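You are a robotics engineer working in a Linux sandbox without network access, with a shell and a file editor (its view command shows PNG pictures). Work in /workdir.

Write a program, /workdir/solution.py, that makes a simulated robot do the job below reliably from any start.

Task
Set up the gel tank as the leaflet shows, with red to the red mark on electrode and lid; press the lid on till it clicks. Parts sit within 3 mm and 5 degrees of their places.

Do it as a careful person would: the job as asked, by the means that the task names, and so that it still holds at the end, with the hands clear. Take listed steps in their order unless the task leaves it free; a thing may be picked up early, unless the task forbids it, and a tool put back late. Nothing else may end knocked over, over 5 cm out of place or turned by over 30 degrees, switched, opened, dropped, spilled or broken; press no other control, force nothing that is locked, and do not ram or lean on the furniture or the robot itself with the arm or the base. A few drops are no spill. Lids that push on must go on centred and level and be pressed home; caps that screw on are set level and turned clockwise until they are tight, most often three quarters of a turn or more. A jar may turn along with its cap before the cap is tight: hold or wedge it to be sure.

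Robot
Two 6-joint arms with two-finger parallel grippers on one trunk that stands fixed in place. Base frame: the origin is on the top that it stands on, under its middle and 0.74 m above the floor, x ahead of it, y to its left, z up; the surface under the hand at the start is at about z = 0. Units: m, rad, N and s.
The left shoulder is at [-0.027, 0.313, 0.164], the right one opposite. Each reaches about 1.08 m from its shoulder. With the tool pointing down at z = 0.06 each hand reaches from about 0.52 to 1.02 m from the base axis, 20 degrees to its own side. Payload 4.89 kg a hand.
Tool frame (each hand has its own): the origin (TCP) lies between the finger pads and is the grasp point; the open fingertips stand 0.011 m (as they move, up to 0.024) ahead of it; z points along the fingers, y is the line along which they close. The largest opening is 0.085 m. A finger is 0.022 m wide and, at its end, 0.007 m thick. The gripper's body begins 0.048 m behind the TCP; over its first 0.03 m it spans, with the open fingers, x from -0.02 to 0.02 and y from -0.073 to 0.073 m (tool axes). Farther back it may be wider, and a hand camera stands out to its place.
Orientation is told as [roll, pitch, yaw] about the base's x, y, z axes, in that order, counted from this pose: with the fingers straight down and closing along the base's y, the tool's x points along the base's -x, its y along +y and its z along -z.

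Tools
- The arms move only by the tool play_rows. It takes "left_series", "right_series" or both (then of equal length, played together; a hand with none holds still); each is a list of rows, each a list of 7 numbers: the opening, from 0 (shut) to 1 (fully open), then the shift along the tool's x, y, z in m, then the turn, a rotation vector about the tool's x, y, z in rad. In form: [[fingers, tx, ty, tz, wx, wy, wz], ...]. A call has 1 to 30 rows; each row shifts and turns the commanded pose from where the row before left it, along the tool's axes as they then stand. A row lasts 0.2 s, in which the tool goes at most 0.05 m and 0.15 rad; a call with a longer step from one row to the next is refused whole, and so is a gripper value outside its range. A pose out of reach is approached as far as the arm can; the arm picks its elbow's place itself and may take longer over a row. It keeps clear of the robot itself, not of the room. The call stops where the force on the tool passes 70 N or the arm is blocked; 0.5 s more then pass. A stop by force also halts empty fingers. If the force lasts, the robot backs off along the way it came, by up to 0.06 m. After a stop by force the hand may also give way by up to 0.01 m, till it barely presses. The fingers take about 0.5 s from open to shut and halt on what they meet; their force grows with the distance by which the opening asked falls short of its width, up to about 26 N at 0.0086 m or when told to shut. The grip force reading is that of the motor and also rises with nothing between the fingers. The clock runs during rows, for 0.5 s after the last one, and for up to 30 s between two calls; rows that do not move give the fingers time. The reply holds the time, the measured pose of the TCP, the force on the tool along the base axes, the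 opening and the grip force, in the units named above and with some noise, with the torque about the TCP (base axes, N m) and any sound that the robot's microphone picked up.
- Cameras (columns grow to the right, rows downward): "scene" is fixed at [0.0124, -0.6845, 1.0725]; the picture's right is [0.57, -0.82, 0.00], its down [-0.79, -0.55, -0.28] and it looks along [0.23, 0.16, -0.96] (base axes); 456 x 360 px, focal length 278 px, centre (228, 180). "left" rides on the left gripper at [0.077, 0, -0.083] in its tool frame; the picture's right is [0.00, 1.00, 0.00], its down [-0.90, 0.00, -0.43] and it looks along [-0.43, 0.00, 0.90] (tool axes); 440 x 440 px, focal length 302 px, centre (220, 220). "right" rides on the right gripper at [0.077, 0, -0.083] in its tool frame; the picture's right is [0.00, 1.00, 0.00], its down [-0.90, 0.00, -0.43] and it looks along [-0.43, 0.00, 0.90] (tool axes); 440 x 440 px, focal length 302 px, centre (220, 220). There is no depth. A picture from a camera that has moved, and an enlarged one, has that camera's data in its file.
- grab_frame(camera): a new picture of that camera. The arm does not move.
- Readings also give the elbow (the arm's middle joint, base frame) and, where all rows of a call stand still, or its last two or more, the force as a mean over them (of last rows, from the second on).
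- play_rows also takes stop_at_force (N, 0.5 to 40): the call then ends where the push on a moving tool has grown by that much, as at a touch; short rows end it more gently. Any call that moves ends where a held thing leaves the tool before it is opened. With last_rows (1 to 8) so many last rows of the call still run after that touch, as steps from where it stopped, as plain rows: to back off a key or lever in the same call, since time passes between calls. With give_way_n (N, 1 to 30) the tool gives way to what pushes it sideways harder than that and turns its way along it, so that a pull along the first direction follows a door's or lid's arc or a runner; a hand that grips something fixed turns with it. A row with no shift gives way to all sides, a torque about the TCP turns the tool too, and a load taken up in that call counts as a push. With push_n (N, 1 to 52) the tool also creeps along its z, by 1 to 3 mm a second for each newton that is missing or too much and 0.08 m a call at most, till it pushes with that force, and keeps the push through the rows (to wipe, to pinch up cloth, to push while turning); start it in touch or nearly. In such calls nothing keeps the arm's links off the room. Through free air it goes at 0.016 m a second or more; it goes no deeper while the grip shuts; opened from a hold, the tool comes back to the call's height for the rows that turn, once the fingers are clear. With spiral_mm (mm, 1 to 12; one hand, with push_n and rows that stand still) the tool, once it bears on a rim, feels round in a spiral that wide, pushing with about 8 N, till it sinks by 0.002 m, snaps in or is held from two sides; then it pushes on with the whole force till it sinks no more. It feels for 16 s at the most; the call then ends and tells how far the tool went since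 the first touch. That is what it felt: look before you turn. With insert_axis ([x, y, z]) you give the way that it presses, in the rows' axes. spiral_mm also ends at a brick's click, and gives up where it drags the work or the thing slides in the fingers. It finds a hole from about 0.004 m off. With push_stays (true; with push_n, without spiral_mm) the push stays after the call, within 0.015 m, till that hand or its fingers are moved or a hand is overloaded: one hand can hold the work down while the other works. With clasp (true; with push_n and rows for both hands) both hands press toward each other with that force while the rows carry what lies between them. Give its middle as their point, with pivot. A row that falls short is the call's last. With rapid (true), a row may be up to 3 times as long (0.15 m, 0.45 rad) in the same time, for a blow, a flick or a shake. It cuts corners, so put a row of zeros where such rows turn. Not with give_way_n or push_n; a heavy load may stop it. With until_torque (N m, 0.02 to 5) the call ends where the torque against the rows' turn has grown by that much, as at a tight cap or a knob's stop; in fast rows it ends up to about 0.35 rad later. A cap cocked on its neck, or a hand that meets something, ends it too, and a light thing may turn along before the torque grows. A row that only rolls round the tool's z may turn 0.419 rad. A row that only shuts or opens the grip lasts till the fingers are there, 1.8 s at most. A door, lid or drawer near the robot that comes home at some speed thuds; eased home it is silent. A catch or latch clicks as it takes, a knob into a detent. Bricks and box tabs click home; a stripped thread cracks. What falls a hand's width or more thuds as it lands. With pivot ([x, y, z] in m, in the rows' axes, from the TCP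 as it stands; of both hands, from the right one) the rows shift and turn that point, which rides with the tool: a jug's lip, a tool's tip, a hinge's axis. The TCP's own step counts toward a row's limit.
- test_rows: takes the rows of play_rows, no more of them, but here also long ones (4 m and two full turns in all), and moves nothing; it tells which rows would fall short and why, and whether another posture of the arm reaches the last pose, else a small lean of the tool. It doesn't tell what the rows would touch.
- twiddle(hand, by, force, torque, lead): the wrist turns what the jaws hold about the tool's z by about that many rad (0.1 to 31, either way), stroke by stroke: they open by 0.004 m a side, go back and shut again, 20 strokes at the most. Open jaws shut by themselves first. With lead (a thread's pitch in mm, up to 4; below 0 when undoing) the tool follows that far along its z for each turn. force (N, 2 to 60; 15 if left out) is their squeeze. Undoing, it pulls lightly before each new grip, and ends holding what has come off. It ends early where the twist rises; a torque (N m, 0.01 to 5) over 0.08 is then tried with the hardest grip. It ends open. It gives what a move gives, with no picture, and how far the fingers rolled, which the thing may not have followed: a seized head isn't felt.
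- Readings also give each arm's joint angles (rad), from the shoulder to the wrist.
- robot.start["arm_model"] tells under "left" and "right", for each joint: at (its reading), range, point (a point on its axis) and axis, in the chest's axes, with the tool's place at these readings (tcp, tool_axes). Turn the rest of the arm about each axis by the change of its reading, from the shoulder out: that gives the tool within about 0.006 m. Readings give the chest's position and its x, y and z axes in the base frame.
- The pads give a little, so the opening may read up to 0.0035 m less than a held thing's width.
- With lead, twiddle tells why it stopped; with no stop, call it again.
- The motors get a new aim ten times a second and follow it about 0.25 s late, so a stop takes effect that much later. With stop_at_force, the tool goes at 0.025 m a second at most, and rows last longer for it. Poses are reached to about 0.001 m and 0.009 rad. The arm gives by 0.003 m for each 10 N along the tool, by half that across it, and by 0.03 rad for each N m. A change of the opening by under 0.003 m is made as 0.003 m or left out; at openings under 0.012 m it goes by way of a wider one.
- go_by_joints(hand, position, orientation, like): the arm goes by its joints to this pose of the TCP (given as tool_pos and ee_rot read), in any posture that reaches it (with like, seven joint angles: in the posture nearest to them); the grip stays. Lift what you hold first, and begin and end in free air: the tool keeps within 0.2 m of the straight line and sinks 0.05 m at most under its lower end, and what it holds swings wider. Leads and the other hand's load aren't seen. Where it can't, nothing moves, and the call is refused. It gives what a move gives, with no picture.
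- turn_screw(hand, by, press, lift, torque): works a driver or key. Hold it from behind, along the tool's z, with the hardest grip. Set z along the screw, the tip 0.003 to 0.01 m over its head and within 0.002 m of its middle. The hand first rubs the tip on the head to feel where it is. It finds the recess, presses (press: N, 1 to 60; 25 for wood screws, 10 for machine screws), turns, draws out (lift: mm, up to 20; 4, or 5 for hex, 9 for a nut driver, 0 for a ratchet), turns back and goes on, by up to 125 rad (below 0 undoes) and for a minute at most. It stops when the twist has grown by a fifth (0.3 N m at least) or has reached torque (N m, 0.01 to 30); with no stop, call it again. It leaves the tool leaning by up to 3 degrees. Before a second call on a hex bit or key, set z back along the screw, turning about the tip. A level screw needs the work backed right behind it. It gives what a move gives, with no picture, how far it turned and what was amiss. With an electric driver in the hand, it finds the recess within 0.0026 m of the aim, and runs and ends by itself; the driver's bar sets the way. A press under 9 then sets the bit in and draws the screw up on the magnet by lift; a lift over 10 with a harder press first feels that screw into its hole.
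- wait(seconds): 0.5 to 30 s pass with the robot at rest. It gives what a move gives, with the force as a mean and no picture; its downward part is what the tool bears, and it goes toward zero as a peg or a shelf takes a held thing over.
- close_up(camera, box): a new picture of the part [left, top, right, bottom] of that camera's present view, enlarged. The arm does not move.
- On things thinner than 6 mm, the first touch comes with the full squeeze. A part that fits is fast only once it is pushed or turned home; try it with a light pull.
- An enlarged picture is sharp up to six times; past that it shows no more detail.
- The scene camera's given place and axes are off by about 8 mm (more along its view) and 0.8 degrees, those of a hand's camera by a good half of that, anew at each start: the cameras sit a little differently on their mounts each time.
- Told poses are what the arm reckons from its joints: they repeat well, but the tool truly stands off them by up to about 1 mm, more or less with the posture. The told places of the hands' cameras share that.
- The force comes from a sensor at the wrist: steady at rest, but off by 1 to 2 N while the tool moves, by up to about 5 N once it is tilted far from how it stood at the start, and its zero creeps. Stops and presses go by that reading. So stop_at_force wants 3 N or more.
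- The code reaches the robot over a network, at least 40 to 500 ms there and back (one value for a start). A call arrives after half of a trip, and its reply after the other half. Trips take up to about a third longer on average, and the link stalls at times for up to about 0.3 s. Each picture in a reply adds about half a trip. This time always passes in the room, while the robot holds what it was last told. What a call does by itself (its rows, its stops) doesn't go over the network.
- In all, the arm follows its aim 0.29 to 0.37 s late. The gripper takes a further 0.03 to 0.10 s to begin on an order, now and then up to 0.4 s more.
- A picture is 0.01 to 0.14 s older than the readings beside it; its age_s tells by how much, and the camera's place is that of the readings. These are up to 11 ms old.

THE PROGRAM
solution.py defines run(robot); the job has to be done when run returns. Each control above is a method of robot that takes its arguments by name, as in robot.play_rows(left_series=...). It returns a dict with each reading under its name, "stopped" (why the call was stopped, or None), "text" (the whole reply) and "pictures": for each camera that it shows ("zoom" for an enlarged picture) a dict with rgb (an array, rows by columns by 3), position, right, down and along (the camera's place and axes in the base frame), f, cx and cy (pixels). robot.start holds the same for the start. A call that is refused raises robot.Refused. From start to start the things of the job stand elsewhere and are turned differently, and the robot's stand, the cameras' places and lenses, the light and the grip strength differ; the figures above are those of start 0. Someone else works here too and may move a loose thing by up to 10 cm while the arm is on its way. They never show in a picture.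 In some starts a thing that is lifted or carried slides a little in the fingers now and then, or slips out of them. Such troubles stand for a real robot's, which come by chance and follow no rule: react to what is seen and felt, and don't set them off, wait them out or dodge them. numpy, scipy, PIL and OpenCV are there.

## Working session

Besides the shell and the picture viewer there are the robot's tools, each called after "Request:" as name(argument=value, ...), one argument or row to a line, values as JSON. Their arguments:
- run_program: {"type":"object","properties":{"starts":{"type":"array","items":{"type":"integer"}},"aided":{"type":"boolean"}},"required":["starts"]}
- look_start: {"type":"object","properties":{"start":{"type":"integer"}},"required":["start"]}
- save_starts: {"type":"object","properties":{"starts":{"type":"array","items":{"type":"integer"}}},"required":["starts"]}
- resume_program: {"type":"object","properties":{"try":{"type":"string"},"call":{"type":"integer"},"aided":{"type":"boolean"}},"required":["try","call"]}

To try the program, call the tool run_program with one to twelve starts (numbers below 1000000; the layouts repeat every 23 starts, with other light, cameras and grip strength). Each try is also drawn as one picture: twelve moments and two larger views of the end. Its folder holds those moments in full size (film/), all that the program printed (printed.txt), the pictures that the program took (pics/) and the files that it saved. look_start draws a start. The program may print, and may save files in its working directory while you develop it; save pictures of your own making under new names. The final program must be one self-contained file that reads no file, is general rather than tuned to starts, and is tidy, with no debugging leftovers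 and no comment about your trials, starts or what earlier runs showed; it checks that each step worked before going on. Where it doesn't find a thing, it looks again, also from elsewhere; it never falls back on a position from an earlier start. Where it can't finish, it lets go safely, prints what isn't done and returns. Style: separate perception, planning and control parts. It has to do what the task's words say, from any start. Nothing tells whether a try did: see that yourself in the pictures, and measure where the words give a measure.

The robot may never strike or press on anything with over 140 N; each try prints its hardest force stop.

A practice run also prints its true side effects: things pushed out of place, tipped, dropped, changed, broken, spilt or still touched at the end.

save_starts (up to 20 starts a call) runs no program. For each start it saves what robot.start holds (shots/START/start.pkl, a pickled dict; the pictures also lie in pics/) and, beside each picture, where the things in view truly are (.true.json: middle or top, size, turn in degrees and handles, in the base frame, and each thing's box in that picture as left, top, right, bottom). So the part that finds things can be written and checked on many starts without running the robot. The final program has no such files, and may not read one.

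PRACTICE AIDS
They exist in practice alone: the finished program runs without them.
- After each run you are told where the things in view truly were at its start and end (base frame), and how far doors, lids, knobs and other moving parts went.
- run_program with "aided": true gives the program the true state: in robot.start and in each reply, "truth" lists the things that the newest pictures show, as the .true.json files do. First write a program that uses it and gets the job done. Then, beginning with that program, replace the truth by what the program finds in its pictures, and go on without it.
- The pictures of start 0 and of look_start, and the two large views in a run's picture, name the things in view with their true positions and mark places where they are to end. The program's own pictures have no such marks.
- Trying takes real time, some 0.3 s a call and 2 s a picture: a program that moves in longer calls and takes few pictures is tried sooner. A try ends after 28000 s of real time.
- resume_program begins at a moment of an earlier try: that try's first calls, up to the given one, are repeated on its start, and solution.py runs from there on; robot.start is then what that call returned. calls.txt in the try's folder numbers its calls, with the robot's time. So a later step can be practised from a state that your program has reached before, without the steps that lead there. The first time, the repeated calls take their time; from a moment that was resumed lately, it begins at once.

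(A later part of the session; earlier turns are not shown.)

View /workdir/dev/m.png

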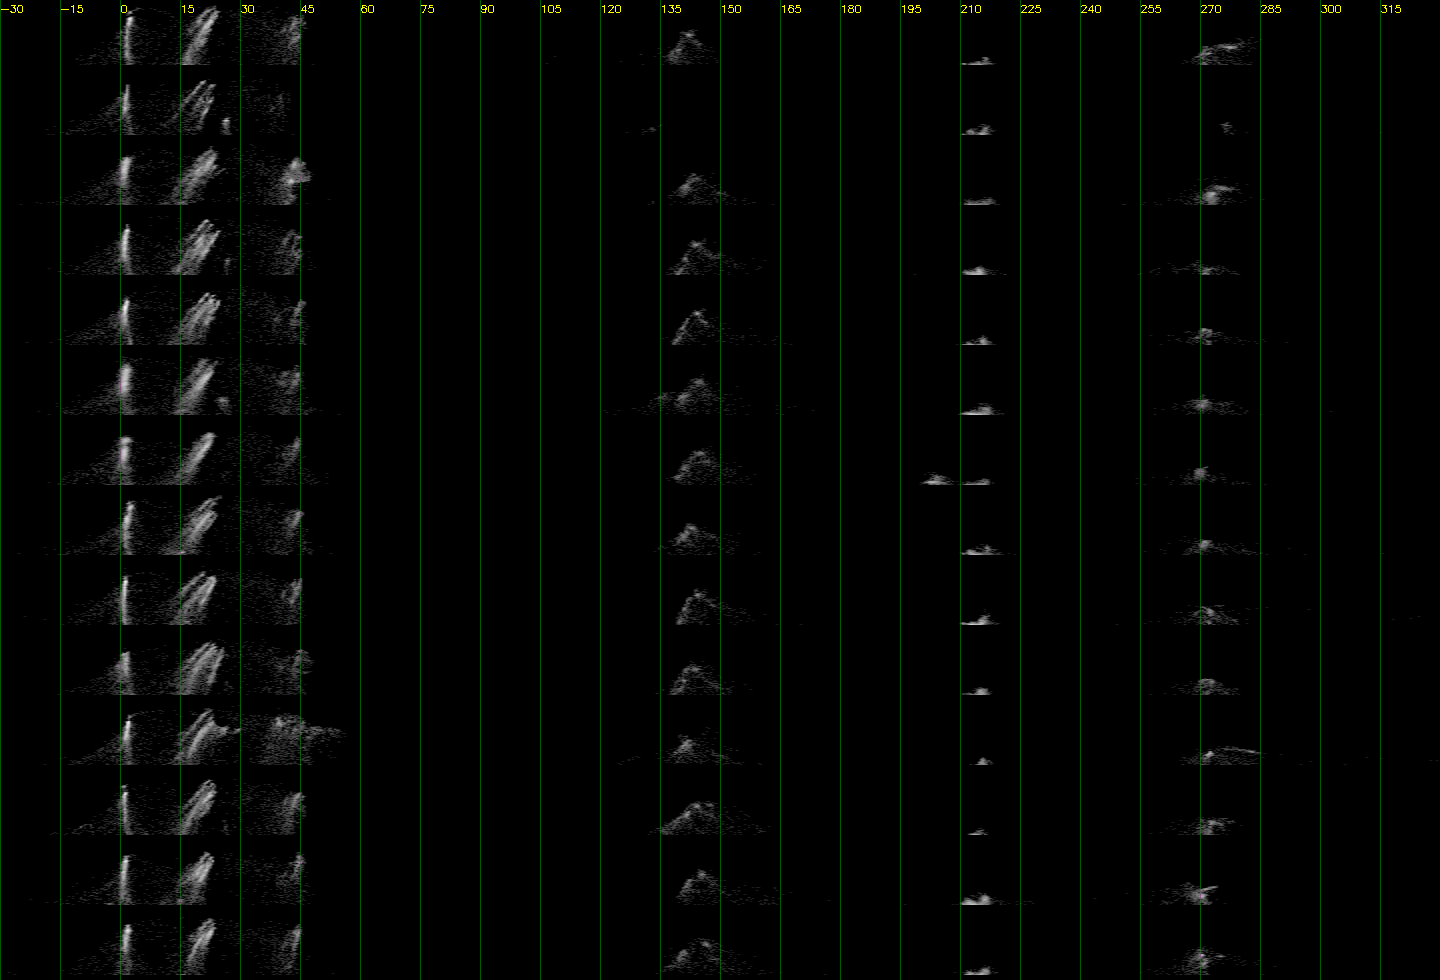

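```bash
cd /workdir && ls -la . src dev runs && cat src/00_head.py src/10_geometry.py src/20_parts.py
```

```text
.:
total 64
drwxr-xr-x  8 agent agent  4096 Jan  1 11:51 .
drwxr-xr-x 22 root  root   4096 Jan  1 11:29 ..
drwxr-xr-x  2 agent agent  4096 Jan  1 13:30 dev
drwxr-xr-x  2 agent agent  4096 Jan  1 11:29 pics
drwxr-xr-x 24 agent agent  4096 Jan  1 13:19 runs
drwxr-xr-x 52 agent agent  4096 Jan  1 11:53 shots
-rw-r--r--  1 agent agent 30613 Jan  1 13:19 solution.py
drwxr-xr-x  2 agent agent  4096 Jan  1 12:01 src
drwxr-xr-x  3 agent agent  4096 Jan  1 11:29 start0

dev:
total 3572
drwxr-xr-x 2 agent agent    4096 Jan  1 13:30 .
drwxr-xr-x 8 agent agent    4096 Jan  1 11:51 ..
-rw-r--r-- 1 agent agent    8225 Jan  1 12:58 aided1.py
-rw-r--r-- 1 agent agent    2446 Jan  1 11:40 base0.py
-rwxr-xr-x 1 agent agent     154 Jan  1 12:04 build.sh
-rw-r--r-- 1 agent agent    1069 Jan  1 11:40 e1.py
-rw-r--r-- 1 agent agent    1317 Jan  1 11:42 e2.py
-rw-r--r-- 1 agent agent    1396 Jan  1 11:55 e3.py
-rw-r--r-- 1 agent agent    1725 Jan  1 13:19 e4.py
-rw-r--r-- 1 agent agent    2637 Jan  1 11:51 feas.py
-rw-r--r-- 1 agent agent     814 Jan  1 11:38 lay.py
-rw-r--r-- 1 agent agent     943 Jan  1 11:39 leaf.py
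-rw-r--r-- 1 agent agent     260 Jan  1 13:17 logs.py
-rw-r--r-- 1 agent agent  296929 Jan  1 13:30 m.png
-rw-r--r-- 1 agent agent    1815 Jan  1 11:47 m1.py
-rw-r--r-- 1 agent agent 3231498 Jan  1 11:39 m2.png
-rw-r--r-- 1 agent agent     968 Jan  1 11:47 m2.py
-rw-r--r-- 1 agent agent    1886 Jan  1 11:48 m3.py
-rw-r--r-- 1 agent agent    1118 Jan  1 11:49 m4.py
-rw-r--r-- 1 agent agent    1007 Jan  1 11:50 mast.py
-rw-r--r-- 1 agent agent    3767 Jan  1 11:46 meas.py
-rw-r--r-- 1 agent agent     616 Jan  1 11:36 mont.py
-rw-r--r-- 1 agent agent     860 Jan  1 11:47 ortho.py
-rw-r--r-- 1 agent agent    1022 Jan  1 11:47 q.pkl
-rw-r--r-- 1 agent agent    1228 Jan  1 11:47 q2.pkl
-rw-r--r-- 1 agent agent    1353 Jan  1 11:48 q3.pkl
-rw-r--r-- 1 agent agent     394 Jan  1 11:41 showlog.py
-rw-r--r-- 1 agent agent    1140 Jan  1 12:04 t1.py
-rw-r--r-- 1 agent agent    1036 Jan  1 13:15 t2.py
-rw-r--r-- 1 agent agent     890 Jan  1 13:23 t3.py
-rw-r--r-- 1 agent agent    1354 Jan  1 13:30 t4.py

runs:
total 96
drwxr-xr-x 24 agent agent 4096 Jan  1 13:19 .
drwxr-xr-x  8 agent agent 4096 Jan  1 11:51 ..
drwxr-xr-x  3 agent agent 4096 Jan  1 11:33 002_start1
drwxr-xr-x  4 agent agent 4096 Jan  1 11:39 004_start1
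drwxr-xr-x  4 agent agent 4096 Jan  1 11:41 005_start1
drwxr-xr-x  4 agent agent 4096 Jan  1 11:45 006_start1
drwxr-xr-x  4 agent agent 4096 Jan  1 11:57 008_start1
drwxr-xr-x  4 agent agent 4096 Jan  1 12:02 009_start1
drwxr-xr-x  4 agent agent 4096 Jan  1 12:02 009_start6
drwxr-xr-x  4 agent agent 4096 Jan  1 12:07 010_start1
drwxr-xr-x  4 agent agent 4096 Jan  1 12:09 010_start6
drwxr-xr-x  4 agent agent 4096 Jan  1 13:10 011_start0
drwxr-xr-x  4 agent agent 4096 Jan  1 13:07 011_start10
drwxr-xr-x  4 agent agent 4096 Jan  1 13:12 011_start11
drwxr-xr-x  4 agent agent 4096 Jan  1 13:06 011_start12
drwxr-xr-x  4 agent agent 4096 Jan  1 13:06 011_start13
drwxr-xr-x  4 agent agent 4096 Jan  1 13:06 011_start2
drwxr-xr-x  4 agent agent 4096 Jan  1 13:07 011_start3
drwxr-xr-x  4 agent agent 4096 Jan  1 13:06 011_start4
drwxr-xr-x  4 agent agent 4096 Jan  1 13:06 011_start5
drwxr-xr-x  4 agent agent 4096 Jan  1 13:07 011_start7
drwxr-xr-x  4 agent agent 4096 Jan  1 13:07 011_start8
drwxr-xr-x  4 agent agent 4096 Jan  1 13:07 011_start9
drwxr-xr-x  4 agent agent 4096 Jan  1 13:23 012_start13

src:
total 48
drwxr-xr-x 2 agent agent  4096 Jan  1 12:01 .
drwxr-xr-x 8 agent agent  4096 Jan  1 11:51 ..
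-rw-r--r-- 1 agent agent   223 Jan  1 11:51 00_head.py
-rw-r--r-- 1 agent agent  2057 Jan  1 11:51 10_geometry.py
-rw-r--r-- 1 agent agent  3006 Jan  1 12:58 20_parts.py
-rw-r--r-- 1 agent agent  7023 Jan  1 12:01 40_arm.py
-rw-r--r-- 1 agent agent 13580 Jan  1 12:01 45_planner.py
-rw-r--r-- 1 agent agent  2999 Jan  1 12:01 50_hand.py
"""Sets up a gel tank: electrodes, carrier, casting gates, combs and lid."""

import itertools
from dataclasses import dataclass, field

import cv2
import numpy as np
from scipy.spatial.transform import Rotation

MM = 1e-3


# ---------------------------------------------------------------------------
# Geometry
# ---------------------------------------------------------------------------

def rot(axis, angle):
    """Turn about the x, y or z axis (0, 1, 2); a list of angles gives a stack."""
    angle = np.asarray(angle, float)
    c, s = np.cos(angle), np.sin(angle)
    i, j = (axis + 1) % 3, (axis + 2) % 3
    m = np.zeros(angle.shape + (3, 3))
    m[..., axis, axis] = 1.0
    m[..., i, i], m[..., j, j], m[..., j, i], m[..., i, j] = c, c, s, -s
    return m


def frame(position=(0.0, 0.0, 0.0), axes=np.eye(3)):
    m = np.eye(4)
    m[:3, :3], m[:3, 3] = axes, position
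    return m


def flat_frame(x, y, yaw=0.0, z=0.0):
    return frame((x, y, z), rot(2, yaw))


def turned(axis, angle):
    return frame(axes=rot(axis, angle))


def twist_frame(twist):
    """Frame from a shift and a rotation vector."""
    return frame(twist[:3], cv2.Rodrigues(np.array(twist[3:], float))[0])


def turn_vector(axes):
    return Rotation.from_matrix(axes).as_rotvec()


def inverse(m):
    return frame(-m[:3, :3].T @ m[:3, 3], m[:3, :3].T)


def carry(m, points):
    return np.asarray(points) @ m[:3, :3].T + m[:3, 3]


def raised(m, height):
    return frame((0.0, 0.0, height)) @ m


def yaw_of(m):
    return np.arctan2(m[1, 0], m[0, 0])


def wrap(angle):
    return (angle + np.pi) % (2 * np.pi) - np.pi


def unit(v):
    return v / (np.linalg.norm(v, axis=-1, keepdims=True) + 1e-12)


def apart(a, b):
    """Distance and angle between two frames."""
    return (np.linalg.norm(a[:3, 3] - b[:3, 3]),
            np.linalg.norm(turn_vector(a[:3, :3].T @ b[:3, :3])))


def between(a, b, step, turn):
    """Frames on the straight way from a (left out) to b."""
    distance, angle = apart(a, b)
    count = int(max(1, np.ceil(distance / step), np.ceil(angle / turn)))
    spin = turn_vector(a[:3, :3].T @ b[:3, :3])
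    return [frame(a[:3, 3] + (b[:3, 3] - a[:3, 3]) * t, a[:3, :3] @ cv2.Rodrigues(spin * t)[0])
            for t in np.arange(1, count + 1) / count]


# ---------------------------------------------------------------------------
# The things of the job. Each has its origin under its middle and z up; the
# tank's and the lid's x points to the red end, a plate's x through its faces.
# ---------------------------------------------------------------------------

def block(x, y, z):
    """A box as (middle, half sizes) from ranges in mm; one number n is -n..n."""
    spans = np.array([(-s, s) if np.isscalar(s) else sorted(s) for s in (x, y, z)]) * MM
    return spans.mean(axis=1), (spans[:, 1] - spans[:, 0]) / 2


@dataclass(frozen=True, eq=False)
class Grip:
    axis: int           # the part's axis along which the fingers close
    width: float
    top: float          # height of the top of what is gripped
    depth: float        # how far the fingertips reach down from there
    opening: float


@dataclass(frozen=True, eq=False)
class Shape:
    bounds: tuple
    colour: str = None
    grip: Grip = None
    entry: float = 0.0  # how far over its seat the part first meets its guides
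    keyed: bool = False


def electrode(colour):
    return Shape(block(4, 28, (0, 67)), colour, Grip(0, 0.008, 0.052, 0.015, 0.026), 0.034)


def comb(colour):
    return Shape(block(2.5, 28, (0, 44)), colour, Grip(0, 0.005, 0.044, 0.017, 0.019), 0.030)


GATE = Shape(block(3, 28, (0, 42)), "orange", Grip(0, 0.006, 0.042, 0.018, 0.022), 0.022)
SHAPES = {
    "tank": Shape(block(125, 50, (0, 48)), keyed=True),
    "plate rack": Shape(block(87, 31, (0, 16))),
    "comb rack": Shape(block(72, 31, (0, 36))),
    "red electrode": electrode("red"),
    "black electrode": electrode("black"),
    "carrier": Shape(block(50, 28, (0, 36)), None, Grip(1, 0.056, 0.036, 0.011, 0.074), 0.022),
    "first gate": GATE,
    "second gate": GATE,
    "purple comb": comb("purple"),
    "yellow comb": comb("yellow"),
    "green comb": comb("green"),
    "lid": Shape(block(111, 37, (0, 64)), None, Grip(1, 0.014, 0.064, 0.016, 0.040), 0.041, True),
}

# The leaflet's steps in their order: each part, what takes it, and its seat there (x, z).
SEATS = {
    "red electrode": ("tank", 0.098, 0.014),
    "black electrode": ("tank", -0.098, 0.014),
    "carrier": ("tank", 0.0, 0.026),
    "first gate": ("tank", 0.0573, 0.026),
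    "second gate": ("tank", -0.0573, 0.026),
    "purple comb": ("tank", 0.028, 0.032),
    "yellow comb": ("tank", 0.0, 0.032),
    "green comb": ("tank", -0.028, 0.032),
    "lid": ("tank", 0.0, 0.040),
}

# The leaflet's origin is the middle of its lower front edge; y points to its back.
LEAFLET_WIDTH, LEAFLET_DEPTH, LEAFLET_TOP = 0.42, 0.193, (0.155, 0.265)

# A hand camera in its tool's frame, with x to the picture's right and z along the view.
HAND_CAMERA = frame((0.077, 0.0, -0.083), rot(1, -0.4458) @ rot(2, np.pi / 2))


def finger_reach(gap):
    """How far the fingertips stand ahead of the TCP at an opening."""
    return 0.0243 - 0.0133 * ((gap - 0.015) / 0.070) ** 2


def half_turn(m):
    return m @ turned(2, np.pi)
```

```bash
cd /workdir && cat src/40_arm.py src/45_planner.py
```

```text
# ---------------------------------------------------------------------------
# Planning: the arms and what they must keep clear of
# ---------------------------------------------------------------------------

DOWN = np.diag([-1.0, 1.0, -1.0])       # tool axes with the fingers straight down
UPPER_ARM, FOREARM, WRIST, OFFSET, TOOL = 0.425, 0.392, 0.100, 0.134, 0.242


def beads(start, end, radius, count):
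    """A capsule as a row of spheres (x, y, z, radius)."""
    return np.c_[np.linspace(start, end, count), np.full(count, radius)]


def hand_beads(gap):
    """Spheres round the gripper and its camera, in the tool's frame."""
    rows = [beads((0, 0, -0.26), (0, 0, -0.085), 0.041, 7),
            beads((0.045, 0, -0.110), (0.080, 0, -0.100), 0.028, 2)]
    for s in (-1, 1):
        rows += [beads((0, s * (gap / 2 + 0.012), -0.025),
                       (0, s * (gap / 4 + 0.031), -0.075), 0.020, 3)]
    for s, x in itertools.product((-1, 1), (-0.006, 0.006)):
        rows += [beads((x, s * (gap / 2 + 0.005), -0.005),
                       (x, s * (gap / 2 + 0.004), finger_reach(gap) - 0.005), 0.005, 2)]
    return np.vstack(rows)


class Arm:
    """Kinematics of one arm; a posture is its six joint angles."""

    def __init__(self, hand, start):
        model = start["arm_model"][hand]
        self.hand = hand
        self.side = 1.0 if hand == "right" else -1.0
        self.shoulder = np.array(start["chest position"]) + model["point"][0]
        self.low, self.high = np.delete(np.array(model["range"]), 2, axis=0).T

    def _links(self, q):
        """Heading of the arm's plane; elbow, wrist and tool in that plane's axes."""
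        heading = rot(2, self.side * q[:, 0])
        pitch = rot(1, q[:, 1] + q[:, 2] - q[:, 3])
        elbow = UPPER_ARM * rot(1, q[:, 1])[:, :, 2]
        wrist = elbow + FOREARM * rot(1, q[:, 1] + q[:, 2])[:, :, 2]
        axes = (pitch @ rot(0, -self.side * (q[:, 4] - np.pi / 2))
                @ rot(2, -self.side * q[:, 5]) @ DOWN)
        tcp = wrist + (0, self.side * OFFSET, 0) + WRIST * pitch[:, :, 0] + TOOL * axes[:, :, 2]
        return heading, elbow, wrist, pitch[:, :, 0], tcp, axes

    def tools(self, q):
        """Tool frames of a list of postures."""
        heading, _, _, _, tcp, axes = self._links(np.atleast_2d(q))
        m = np.tile(np.eye(4), (len(tcp), 1, 1))
        m[:, :3, :3] = heading @ axes
        m[:, :3, 3] = self.shoulder + np.einsum("nij,nj->ni", heading, tcp)
        return m

    def postures(self, tools):
        """Postures for a list of tool frames; NaN where out of reach."""
        tools = np.array(tools).reshape(-1, 4, 4)
        w = tools[:, :3, 3] - TOOL * tools[:, :3, 2] - self.shoulder
        radius = np.hypot(w[:, 0], w[:, 1])
        with np.errstate(invalid="ignore", divide="ignore"):
            heading = wrap(np.arctan2(w[:, 1], w[:, 0]) - np.arcsin(self.side * OFFSET / radius))
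            m = rot(2, -heading) @ tools[:, :3, :3] @ DOWN
            pitch = np.arctan2(m[:, 0, 2], m[:, 2, 2])
            roll = -np.arcsin(np.clip(m[:, 1, 2], -1, 1))
            spin = np.arctan2(m[:, 1, 0], m[:, 1, 1])
            r = np.sqrt(radius ** 2 - OFFSET ** 2) - WRIST * np.cos(pitch)
            z = w[:, 2] + WRIST * np.sin(pitch)
            elbow = np.arccos((r * r + z * z - UPPER_ARM ** 2 - FOREARM ** 2)
                              / (2 * UPPER_ARM * FOREARM))
            lift = np.arctan2(r, z) - np.arctan2(FOREARM * np.sin(elbow),
                                                 UPPER_ARM + FOREARM * np.cos(elbow))
        return np.c_[self.side * heading, lift, elbow, lift + elbow - pitch,
                     np.pi / 2 - self.side * roll, -self.side * spin]

    def slack(self, q):
        """Angle left to the nearest joint limit or straight wrist; -1 out of reach."""
        room = np.minimum(q - self.low, self.high - q).min(axis=1)
        room = np.minimum(room, np.pi / 2 - 0.3 - np.abs(q[:, 4] - np.pi / 2))
        return np.nan_to_num(room, nan=-1.0)

    def body(self, q, extra):
        """Spheres round the arm in each posture, by link; extra rides with the tool."""
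        heading, elbow, wrist, out, tcp, axes = self._links(np.atleast_2d(q))
        zero, side = np.zeros_like(elbow), np.array([0.0, self.side, 0.0])

        def capsule(start, end, radius, count):
            t = np.linspace(0, 1, count)[:, None]
            return start[:, None] * (1 - t) + end[:, None] * t, np.full(count, radius)

        links = {
            "foot": [capsule(zero - (0, 0, 0.13), zero + (0, 0, 0.02), 0.063, 5),
                     capsule(zero + 0.05 * side, zero + 0.158 * side, 0.061, 4)],
            "upper": [capsule(0.1 * elbow + 0.138 * side, 0.92 * elbow + 0.138 * side, 0.051, 11),
                      capsule(elbow + 0.02 * side, elbow + 0.147 * side, 0.059, 4)],
            "fore": [capsule(0.9 * elbow + 0.1 * wrist + 0.007 * side,
                             0.07 * elbow + 0.93 * wrist + 0.007 * side, 0.042, 11)],
            "wrist": [capsule(wrist - 0.013 * side, wrist + 0.127 * side, 0.042, 5),
                      capsule(wrist + OFFSET * side - 0.02 * out,
                              wrist + OFFSET * side + 0.07 * out, 0.042, 3)],
            "hand": [(tcp[:, None] + extra[:, :3] @ axes.transpose(0, 2, 1), extra[:, 3])],
        }
        return {name: (self.shoulder + np.concatenate([c for c, _ in rows], axis=1)
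                       @ heading.transpose(0, 2, 1), np.concatenate([r for _, r in rows]))
                for name, rows in links.items()}


def join(*groups):
    return np.concatenate([c for c, _ in groups], axis=1), np.concatenate([r for _, r in groups])


def gap_between(a, b):
    """Least distance between two groups of spheres, for each posture."""
    square = ((a[0] ** 2).sum(-1)[:, :, None] + (b[0] ** 2).sum(-1)[:, None, :]
              - 2 * a[0] @ b[0].transpose(0, 2, 1))
    return (np.sqrt(np.maximum(square, 0)) - a[1][:, None] - b[1]).min(axis=(1, 2))


def gap_to_box(group, pose, half):
    d = np.abs(carry(inverse(pose), group[0])) - half
    return (np.linalg.norm(np.maximum(d, 0), axis=-1)
            + np.minimum(d.max(axis=-1), 0) - group[1]).min(axis=1)


def gap_to_leaflet(group, pose):
    """Distance to the leaflet's stand, a prism with a sloping front."""
    p = carry(inverse(pose), group[0])
    corners = np.array([(0.0, 0.0), LEAFLET_TOP, (LEAFLET_DEPTH, 0.0)])
    nearest, inside = np.inf, True
    for a, b in zip(corners[:-1], corners[1:]):
        d, along = p[..., 1:] - a, b - a
        t = np.clip(d @ along / (along @ along), 0, 1)
        nearest = np.minimum(nearest, np.linalg.norm(d - t[..., None] * along, axis=-1))
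        inside = inside & (d @ (-along[1], along[0]) < 0)
    across = np.abs(p[..., 0]) - LEAFLET_WIDTH / 2
    section = np.where(inside, -nearest, nearest)
    distance = (np.hypot(np.maximum(section, 0), np.maximum(across, 0))
                + np.minimum(np.maximum(section, across), 0))
    return (distance - group[1]).min(axis=1)


MAST = np.vstack([beads((-0.01, 0, 0.05), (-0.16, 0, 0.80), 0.06, 13),
                  beads((0, -0.02, 0.08), (0, 0.02, 0.08), 0.09, 2),
                  beads((-0.16, 0, 0.85), (-0.08, 0, 1.0), 0.12, 3)])
UNSEEN_HEIGHT = 0.29    # nothing on the bench is taller
ROOMY = 0.035           # more clearance than this earns nothing
TIGHT = 0.006           # less clearance than this rules a pose out
HOVER = 0.014           # height of a part over its guides while it is lined up


def load_beads(shape, in_tool):
    """Spheres that fill a held part, in the tool's frame."""
    middle, half = shape.bounds
    radius = np.clip(half.min(), 0.008, 0.014)
    inner = np.maximum(half - 0.8 * radius, 0)
    grid = itertools.product(*(np.linspace(-h, h, int(np.ceil(h / 0.013)) + 1) for h in inner))
    centres = carry(in_tool, middle + np.array(list(grid)))
    return np.c_[centres, np.full(len(centres), radius)]


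def grasp_frame(grip, flip, tilt):
    """The tool in the part's frame, tilted about the line along which it closes."""
    tip = grip.top - grip.depth + 0.011 * abs(np.sin(tilt))
    return (flat_frame(0, 0, flip + (1 - grip.axis) * np.pi / 2, tip) @ turned(1, tilt)
            @ frame((0, 0, finger_reach(grip.width)), DOWN))


@dataclass
class Move:
    """One way to take a part and set it down."""
    hand: str
    grasp: np.ndarray   # the tool in the part's frame
    lift: float
    goal: np.ndarray    # the part's frame at the end
    merit: float


class Planner:
    """Finds grasps, viewpoints and paths among the things whose places are known."""

    def __init__(self, hands, places):
        self.hands, self.places = hands, places
        self.arms = {name: hand.arm for name, hand in hands.items()}
        self.random = np.random.default_rng(0)

    def other_arm(self, name):
        other = self.hands["left" if name == "right" else "right"]
        return join(*other.arm.body(other.posture, hand_beads(other.gap)).values())

    def clearance(self, name, q, gap, load=None, ignore=(), low=False, alone=False):
        """Free space round an arm in each posture; -1 where the joints can't take it.

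        Things in ignore may be touched by the hand; with low it may near the bench.
        """
        arm, q = self.arms[name], np.atleast_2d(q)
        result = np.full(len(q), -1.0)
        valid = arm.slack(q) > 0.04
        if not valid.any():
            return result
        extra = hand_beads(gap) if load is None else np.vstack([hand_beads(gap), load])
        body = arm.body(q[valid], extra)
        hand, outer = body["hand"], join(body["hand"], body["wrist"], body["fore"])
        moving = join(outer, body["upper"])
        plain = (hand[0][:, 4:], hand[1][4:])
        gaps = [gap_between(join(hand, body["wrist"]), body["foot"]),
                gap_between(hand, body["upper"]), gap_between(plain, body["fore"]),
                gap_between(moving, (MAST[None, :, :3], MAST[:, 3]))]
        other = self.other_arm(name)
        gaps.append(gap_between(moving, (other[0][:, :9], other[1][:9]) if alone else other) - 0.015)
        above = (outer[0][..., 2] - outer[1]).min(axis=1)
        bulky = outer[1] > 0.025
        gaps.append((outer[0][:, bulky, 2] - outer[1][bulky]).min(axis=1) if low else above)
        if "leaflet" in self.places:
            gaps.append(gap_to_leaflet(moving, self.places["leaflet"]))
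        else:
            gaps.append(above - UNSEEN_HEIGHT + ROOMY)
        for thing, pose in self.places.items():
            if thing in SHAPES and thing not in ignore:
                middle, half = SHAPES[thing].bounds
                gaps.append(gap_to_box(hand, pose @ frame(middle), half))
        result[valid] = np.min(gaps, axis=0)
        return result

    def room(self, name, tools, gap, **options):
        return self.clearance(name, self.arms[name].postures(tools), gap, **options)

    def path(self, name, goal, gap, load=None, ignore=()):
        """Tool frames that lead to the goal clear of everything, or None."""
        arm, start = self.arms[name], self.hands[name].posture
        end = arm.postures(goal)[0]
        ends = self.clearance(name, [start, end], gap, load, ignore)
        if ends[1] < 0:
            return None

        def sweep(stops):
            legs = [np.linspace(a, b, int(np.abs(b - a).max() / 0.035) + 2)[1:]
                    for a, b in zip(stops[:-1], stops[1:])]
            return np.vstack(legs)

        def cost(stops):
            q = sweep(stops)
            spots = arm.tools(q)[:, :3, 3]
            from_start = np.linalg.norm(spots - arm.tools(start)[0, :3, 3], axis=1)
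            from_end = np.linalg.norm(spots - goal[:3, 3], axis=1)
            due = np.minimum(ends[0] + 0.25 * from_start, ends[1] + 0.25 * from_end)
            room = self.clearance(name, q, gap, load, ignore)
            if (room < np.minimum(due - 0.003, TIGHT)).any():
                return np.inf
            short = np.max(np.minimum(due, ROOMY) - room).clip(0.003) - 0.003
            return 60 * short + 0.004 * len(q) + np.linalg.norm(np.diff(spots, axis=0), axis=1).sum()

        def over(q, height):
            return arm.postures(raised(arm.tools(q)[0], height))[0]

        def drawn_in(q, height):
            """The posture with the hand raised, and nearer to the shoulder if need be."""
            tool = raised(arm.tools(q)[0], height)
            inward = unit((arm.shoulder - tool[:3, 3]) * (1, 1, 0))
            options = arm.postures([frame(inward * d) @ tool for d in np.arange(0, 0.3, 0.02)])
            return options[np.argmax(arm.slack(options) > 0.05)]

        routes = [[start, end]]
        for a, b in ((0.04, 0), (0, 0.04), (0.04, 0.04), (0.1, 0.1), (0.1, 0), (0, 0.1),
                     (0.2, 0.2), (0.2, 0), (0, 0.2), (0.32, 0.32), (0.32, 0), (0, 0.32)):
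            routes.append([start, drawn_in(start, a), drawn_in(end, b), end])
        best, least = None, np.inf
        for count in itertools.count():
            if count < len(routes):
                stops = routes[count]
            elif least < 3.0 or count > 120:
                break
            else:
                a, b = drawn_in(start, self.random.uniform(0, 0.2)), drawn_in(end, self.random.uniform(0, 0.2))
                via = a + (b - a) * self.random.uniform(0.2, 0.8)
                stops = [start, a, via + self.random.normal(0, (0.3, 0.3, 0.4, 0.3, 0.1, 0.4)), b, end]
            if np.isfinite(stops).all():
                value = cost(stops)
                if value < least:
                    best, least = stops, value
                if count == 0 and value < 0.25:
                    break
        if best is None:
            return None
        tools, kept = arm.tools(sweep(best)), [self.hands[name].aim]
        for tool, following in zip(tools[:-1], tools[1:]):
            distance, angle = apart(kept[-1], following)
            if distance > 0.045 or angle > 0.14:
                kept.append(tool)
        return kept[1:] + [goal]

    def neighbours(self, pose):
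        """Names of the things that stand in or hold whatever is at this pose."""
        found = set()
        for holder in ("tank", "plate rack", "comb rack"):
            if holder in self.places:
                def within(m):
                    middle, half = SHAPES[holder].bounds
                    return (np.abs(carry(inverse(self.places[holder]), m[:3, 3]))[:2] < half[:2]).all()
                if within(pose):
                    found |= {thing for thing, m in self.places.items() if within(m)}
        return found

    def moves(self, thing, goals, hands):
        """Ways to bring a part to one of the goals, the best first."""
        shape, pose = SHAPES[thing], self.places[thing]
        grip, found = shape.grip, []
        at_start = self.neighbours(pose) | {thing}
        for name, flip, tilt in itertools.product(hands, (0, np.pi), np.radians(TILTS)):
            grasp = grasp_frame(grip, flip, tilt)
            load, pick = load_beads(shape, inverse(grasp)), pose @ grasp
            lifts = (0.0, 0.025, 0.05, 0.08)
            room = self.room(name, [raised(pick, h) for h in lifts], grip.opening, load=load,
                             ignore=at_start, low=True, alone=True)
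            if room[:3].min() < TIGHT:
                continue
            lift = lifts[3] if room[3] >= min(room[:3].min(), ROOMY) else lifts[2]
            for goal in goals:
                stops = [raised(goal @ grasp, h * (shape.entry + HOVER + 0.01)) for h in (0, 0.5, 1)]
                there = self.room(name, stops, grip.opening, load=load, low=True, alone=True,
                                  ignore=self.neighbours(goal) | {thing})
                least = min(room[:3].min(), there.min())
                if least >= TIGHT:
                    q = self.arms[name].postures([pick, stops[0]])
                    merit = (min(least, ROOMY) - 0.025 * abs(tilt)
                             + 0.06 * min(self.arms[name].slack(q).min(), 0.3)
                             - 0.0006 * np.abs(q[0] - q[1]).max()
                             - 0.0003 * np.abs(q[0] - self.hands[name].posture).max())
                    found.append(Move(name, grasp, lift, goal, merit))
        return sorted(found, key=lambda move: -move.merit)

    def sight(self, name, tools, points):
        """Which points the hand's camera sees from each tool frame."""
        arm, tools = self.arms[name], np.array(tools).reshape(-1, 4, 4)
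        cameras = tools @ HAND_CAMERA
        rays = points[None] - cameras[:, None, :3, 3]
        local = rays @ cameras[:, :3, :3]
        u, v = (local[..., i] / np.maximum(local[..., 2], 1e-3) for i in (0, 1))
        seen = (np.abs(u) < 0.68) & (np.abs(v) < 0.68) & ((v < 0.13) | (np.abs(u) < 0.32))
        body = arm.body(arm.postures(tools), hand_beads(0.085))
        length, rays = np.linalg.norm(rays, axis=-1), unit(rays)
        for centres, radii in (body["foot"], body["upper"], self.other_arm(name),
                               (MAST[None, :, :3], MAST[:, 3] - 0.02)):
            towards = centres - cameras[:, None, :3, 3]
            along = rays @ towards.transpose(0, 2, 1)
            near = (towards ** 2).sum(-1)[:, None] - along ** 2 < radii ** 2
            seen &= ~(near & (along > 0) & (along < length[..., None])).any(axis=2)
        if "leaflet" in self.places:
            for t in np.linspace(0.3, 0.95, 8):
                spots = cameras[:, None, :3, 3] + rays * (length * t)[..., None]
                gaps = gap_to_leaflet((spots.reshape(-1, 1, 3), 0.0), self.places["leaflet"])
                seen &= gaps.reshape(seen.shape) > 0.003
        return seen

    def viewpoints(self, name, target, points, distance, like, gap=0.085, **options):
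        """Tool frames that show the points round a target, those most like a frame first."""
        arm = self.arms[name]
        tools = [like]
        for yaw, pitch, roll, far in itertools.product(
                yaw_of(like @ frame(axes=DOWN)) + np.radians(np.arange(0, 360, 30)),
                (0.45, 0.2, 0.0, -0.2), (0.0, 0.3, -0.3), (1.0, 1.35)):
            tools.append(looking_at(target, distance * far, rot(2, yaw) @ rot(1, pitch) @ rot(0, roll) @ DOWN))
        tools = np.array(tools)
        room = self.room(name, tools, gap, **options)
        tools, room = tools[room > 2 * TIGHT], room[room > 2 * TIGHT]
        if not len(tools):
            return []
        cost = (np.array([0.1 * a + 0.5 * d for d, a in (apart(like, tool) for tool in tools)])
                + 1.5 * (1 - self.sight(name, tools, points).mean(axis=1))
                + 8 * (ROOMY - np.minimum(room, ROOMY))
                + 0.5 * (0.25 - np.minimum(arm.slack(arm.postures(tools)), 0.25)))
        return list(tools[np.argsort(cost)])

    def lookouts(self, name, cells, weights, used):
        """High tool frames, those that show most of the weighted cells first."""
        arm, tools = self.arms[name], []
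        for heading, reach, spin, pitch in itertools.product(
                np.radians(np.arange(-125, 126, 25)), (0.30, 0.45, 0.60),
                (0.0, 1.4, -1.4, 2.8, -2.8), (0.45, 0.2)):
            spot = arm.shoulder * (1, 1, 0) + rot(2, heading) @ (reach, arm.side * OFFSET, 0.43)
            tools.append(frame(spot, rot(2, heading + spin) @ rot(1, pitch) @ DOWN))
        tools = np.array(tools)
        tools = tools[self.room(name, tools, 0.085) > ROOMY]
        if not len(tools):
            return []
        cameras = (tools @ HAND_CAMERA)[:, :3, 3]
        steep = unit(cameras[:, None] - cells[None])[..., 2]
        gain = (self.sight(name, tools, cells) * np.clip((steep - 0.72) / 0.12, 0, 1)) @ weights
        gain /= 1 + 0.06 * np.abs(arm.postures(tools) - self.hands[name].posture).max(axis=1)
        for spot in used:
            gain *= np.clip(np.linalg.norm(cameras - spot, axis=1) / 0.12, 0.1, 1)
        return [(gain[i], tools[i]) for i in np.argsort(-gain)[:5]]

    def rests(self, name):
        """Tool frames at which an idle arm is out of the way."""
        arm = self.arms[name]
        return [frame(arm.shoulder * (1, 1, 0) + rot(2, heading) @ (0.42, arm.side * OFFSET, 0.45),
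                      rot(2, heading) @ DOWN) for heading in -arm.side * np.radians((35, 15, 55, 0))]


TILTS = (0, 8, -8, 16, -16, 24, -24, 30, -30)


def looking_at(target, distance, axes):
    """The tool frame with these axes whose camera has the target in its picture's middle."""
    camera = frame(axes=axes) @ HAND_CAMERA
    return frame(target - distance * camera[:3, 2] - camera[:3, 3], axes)
```

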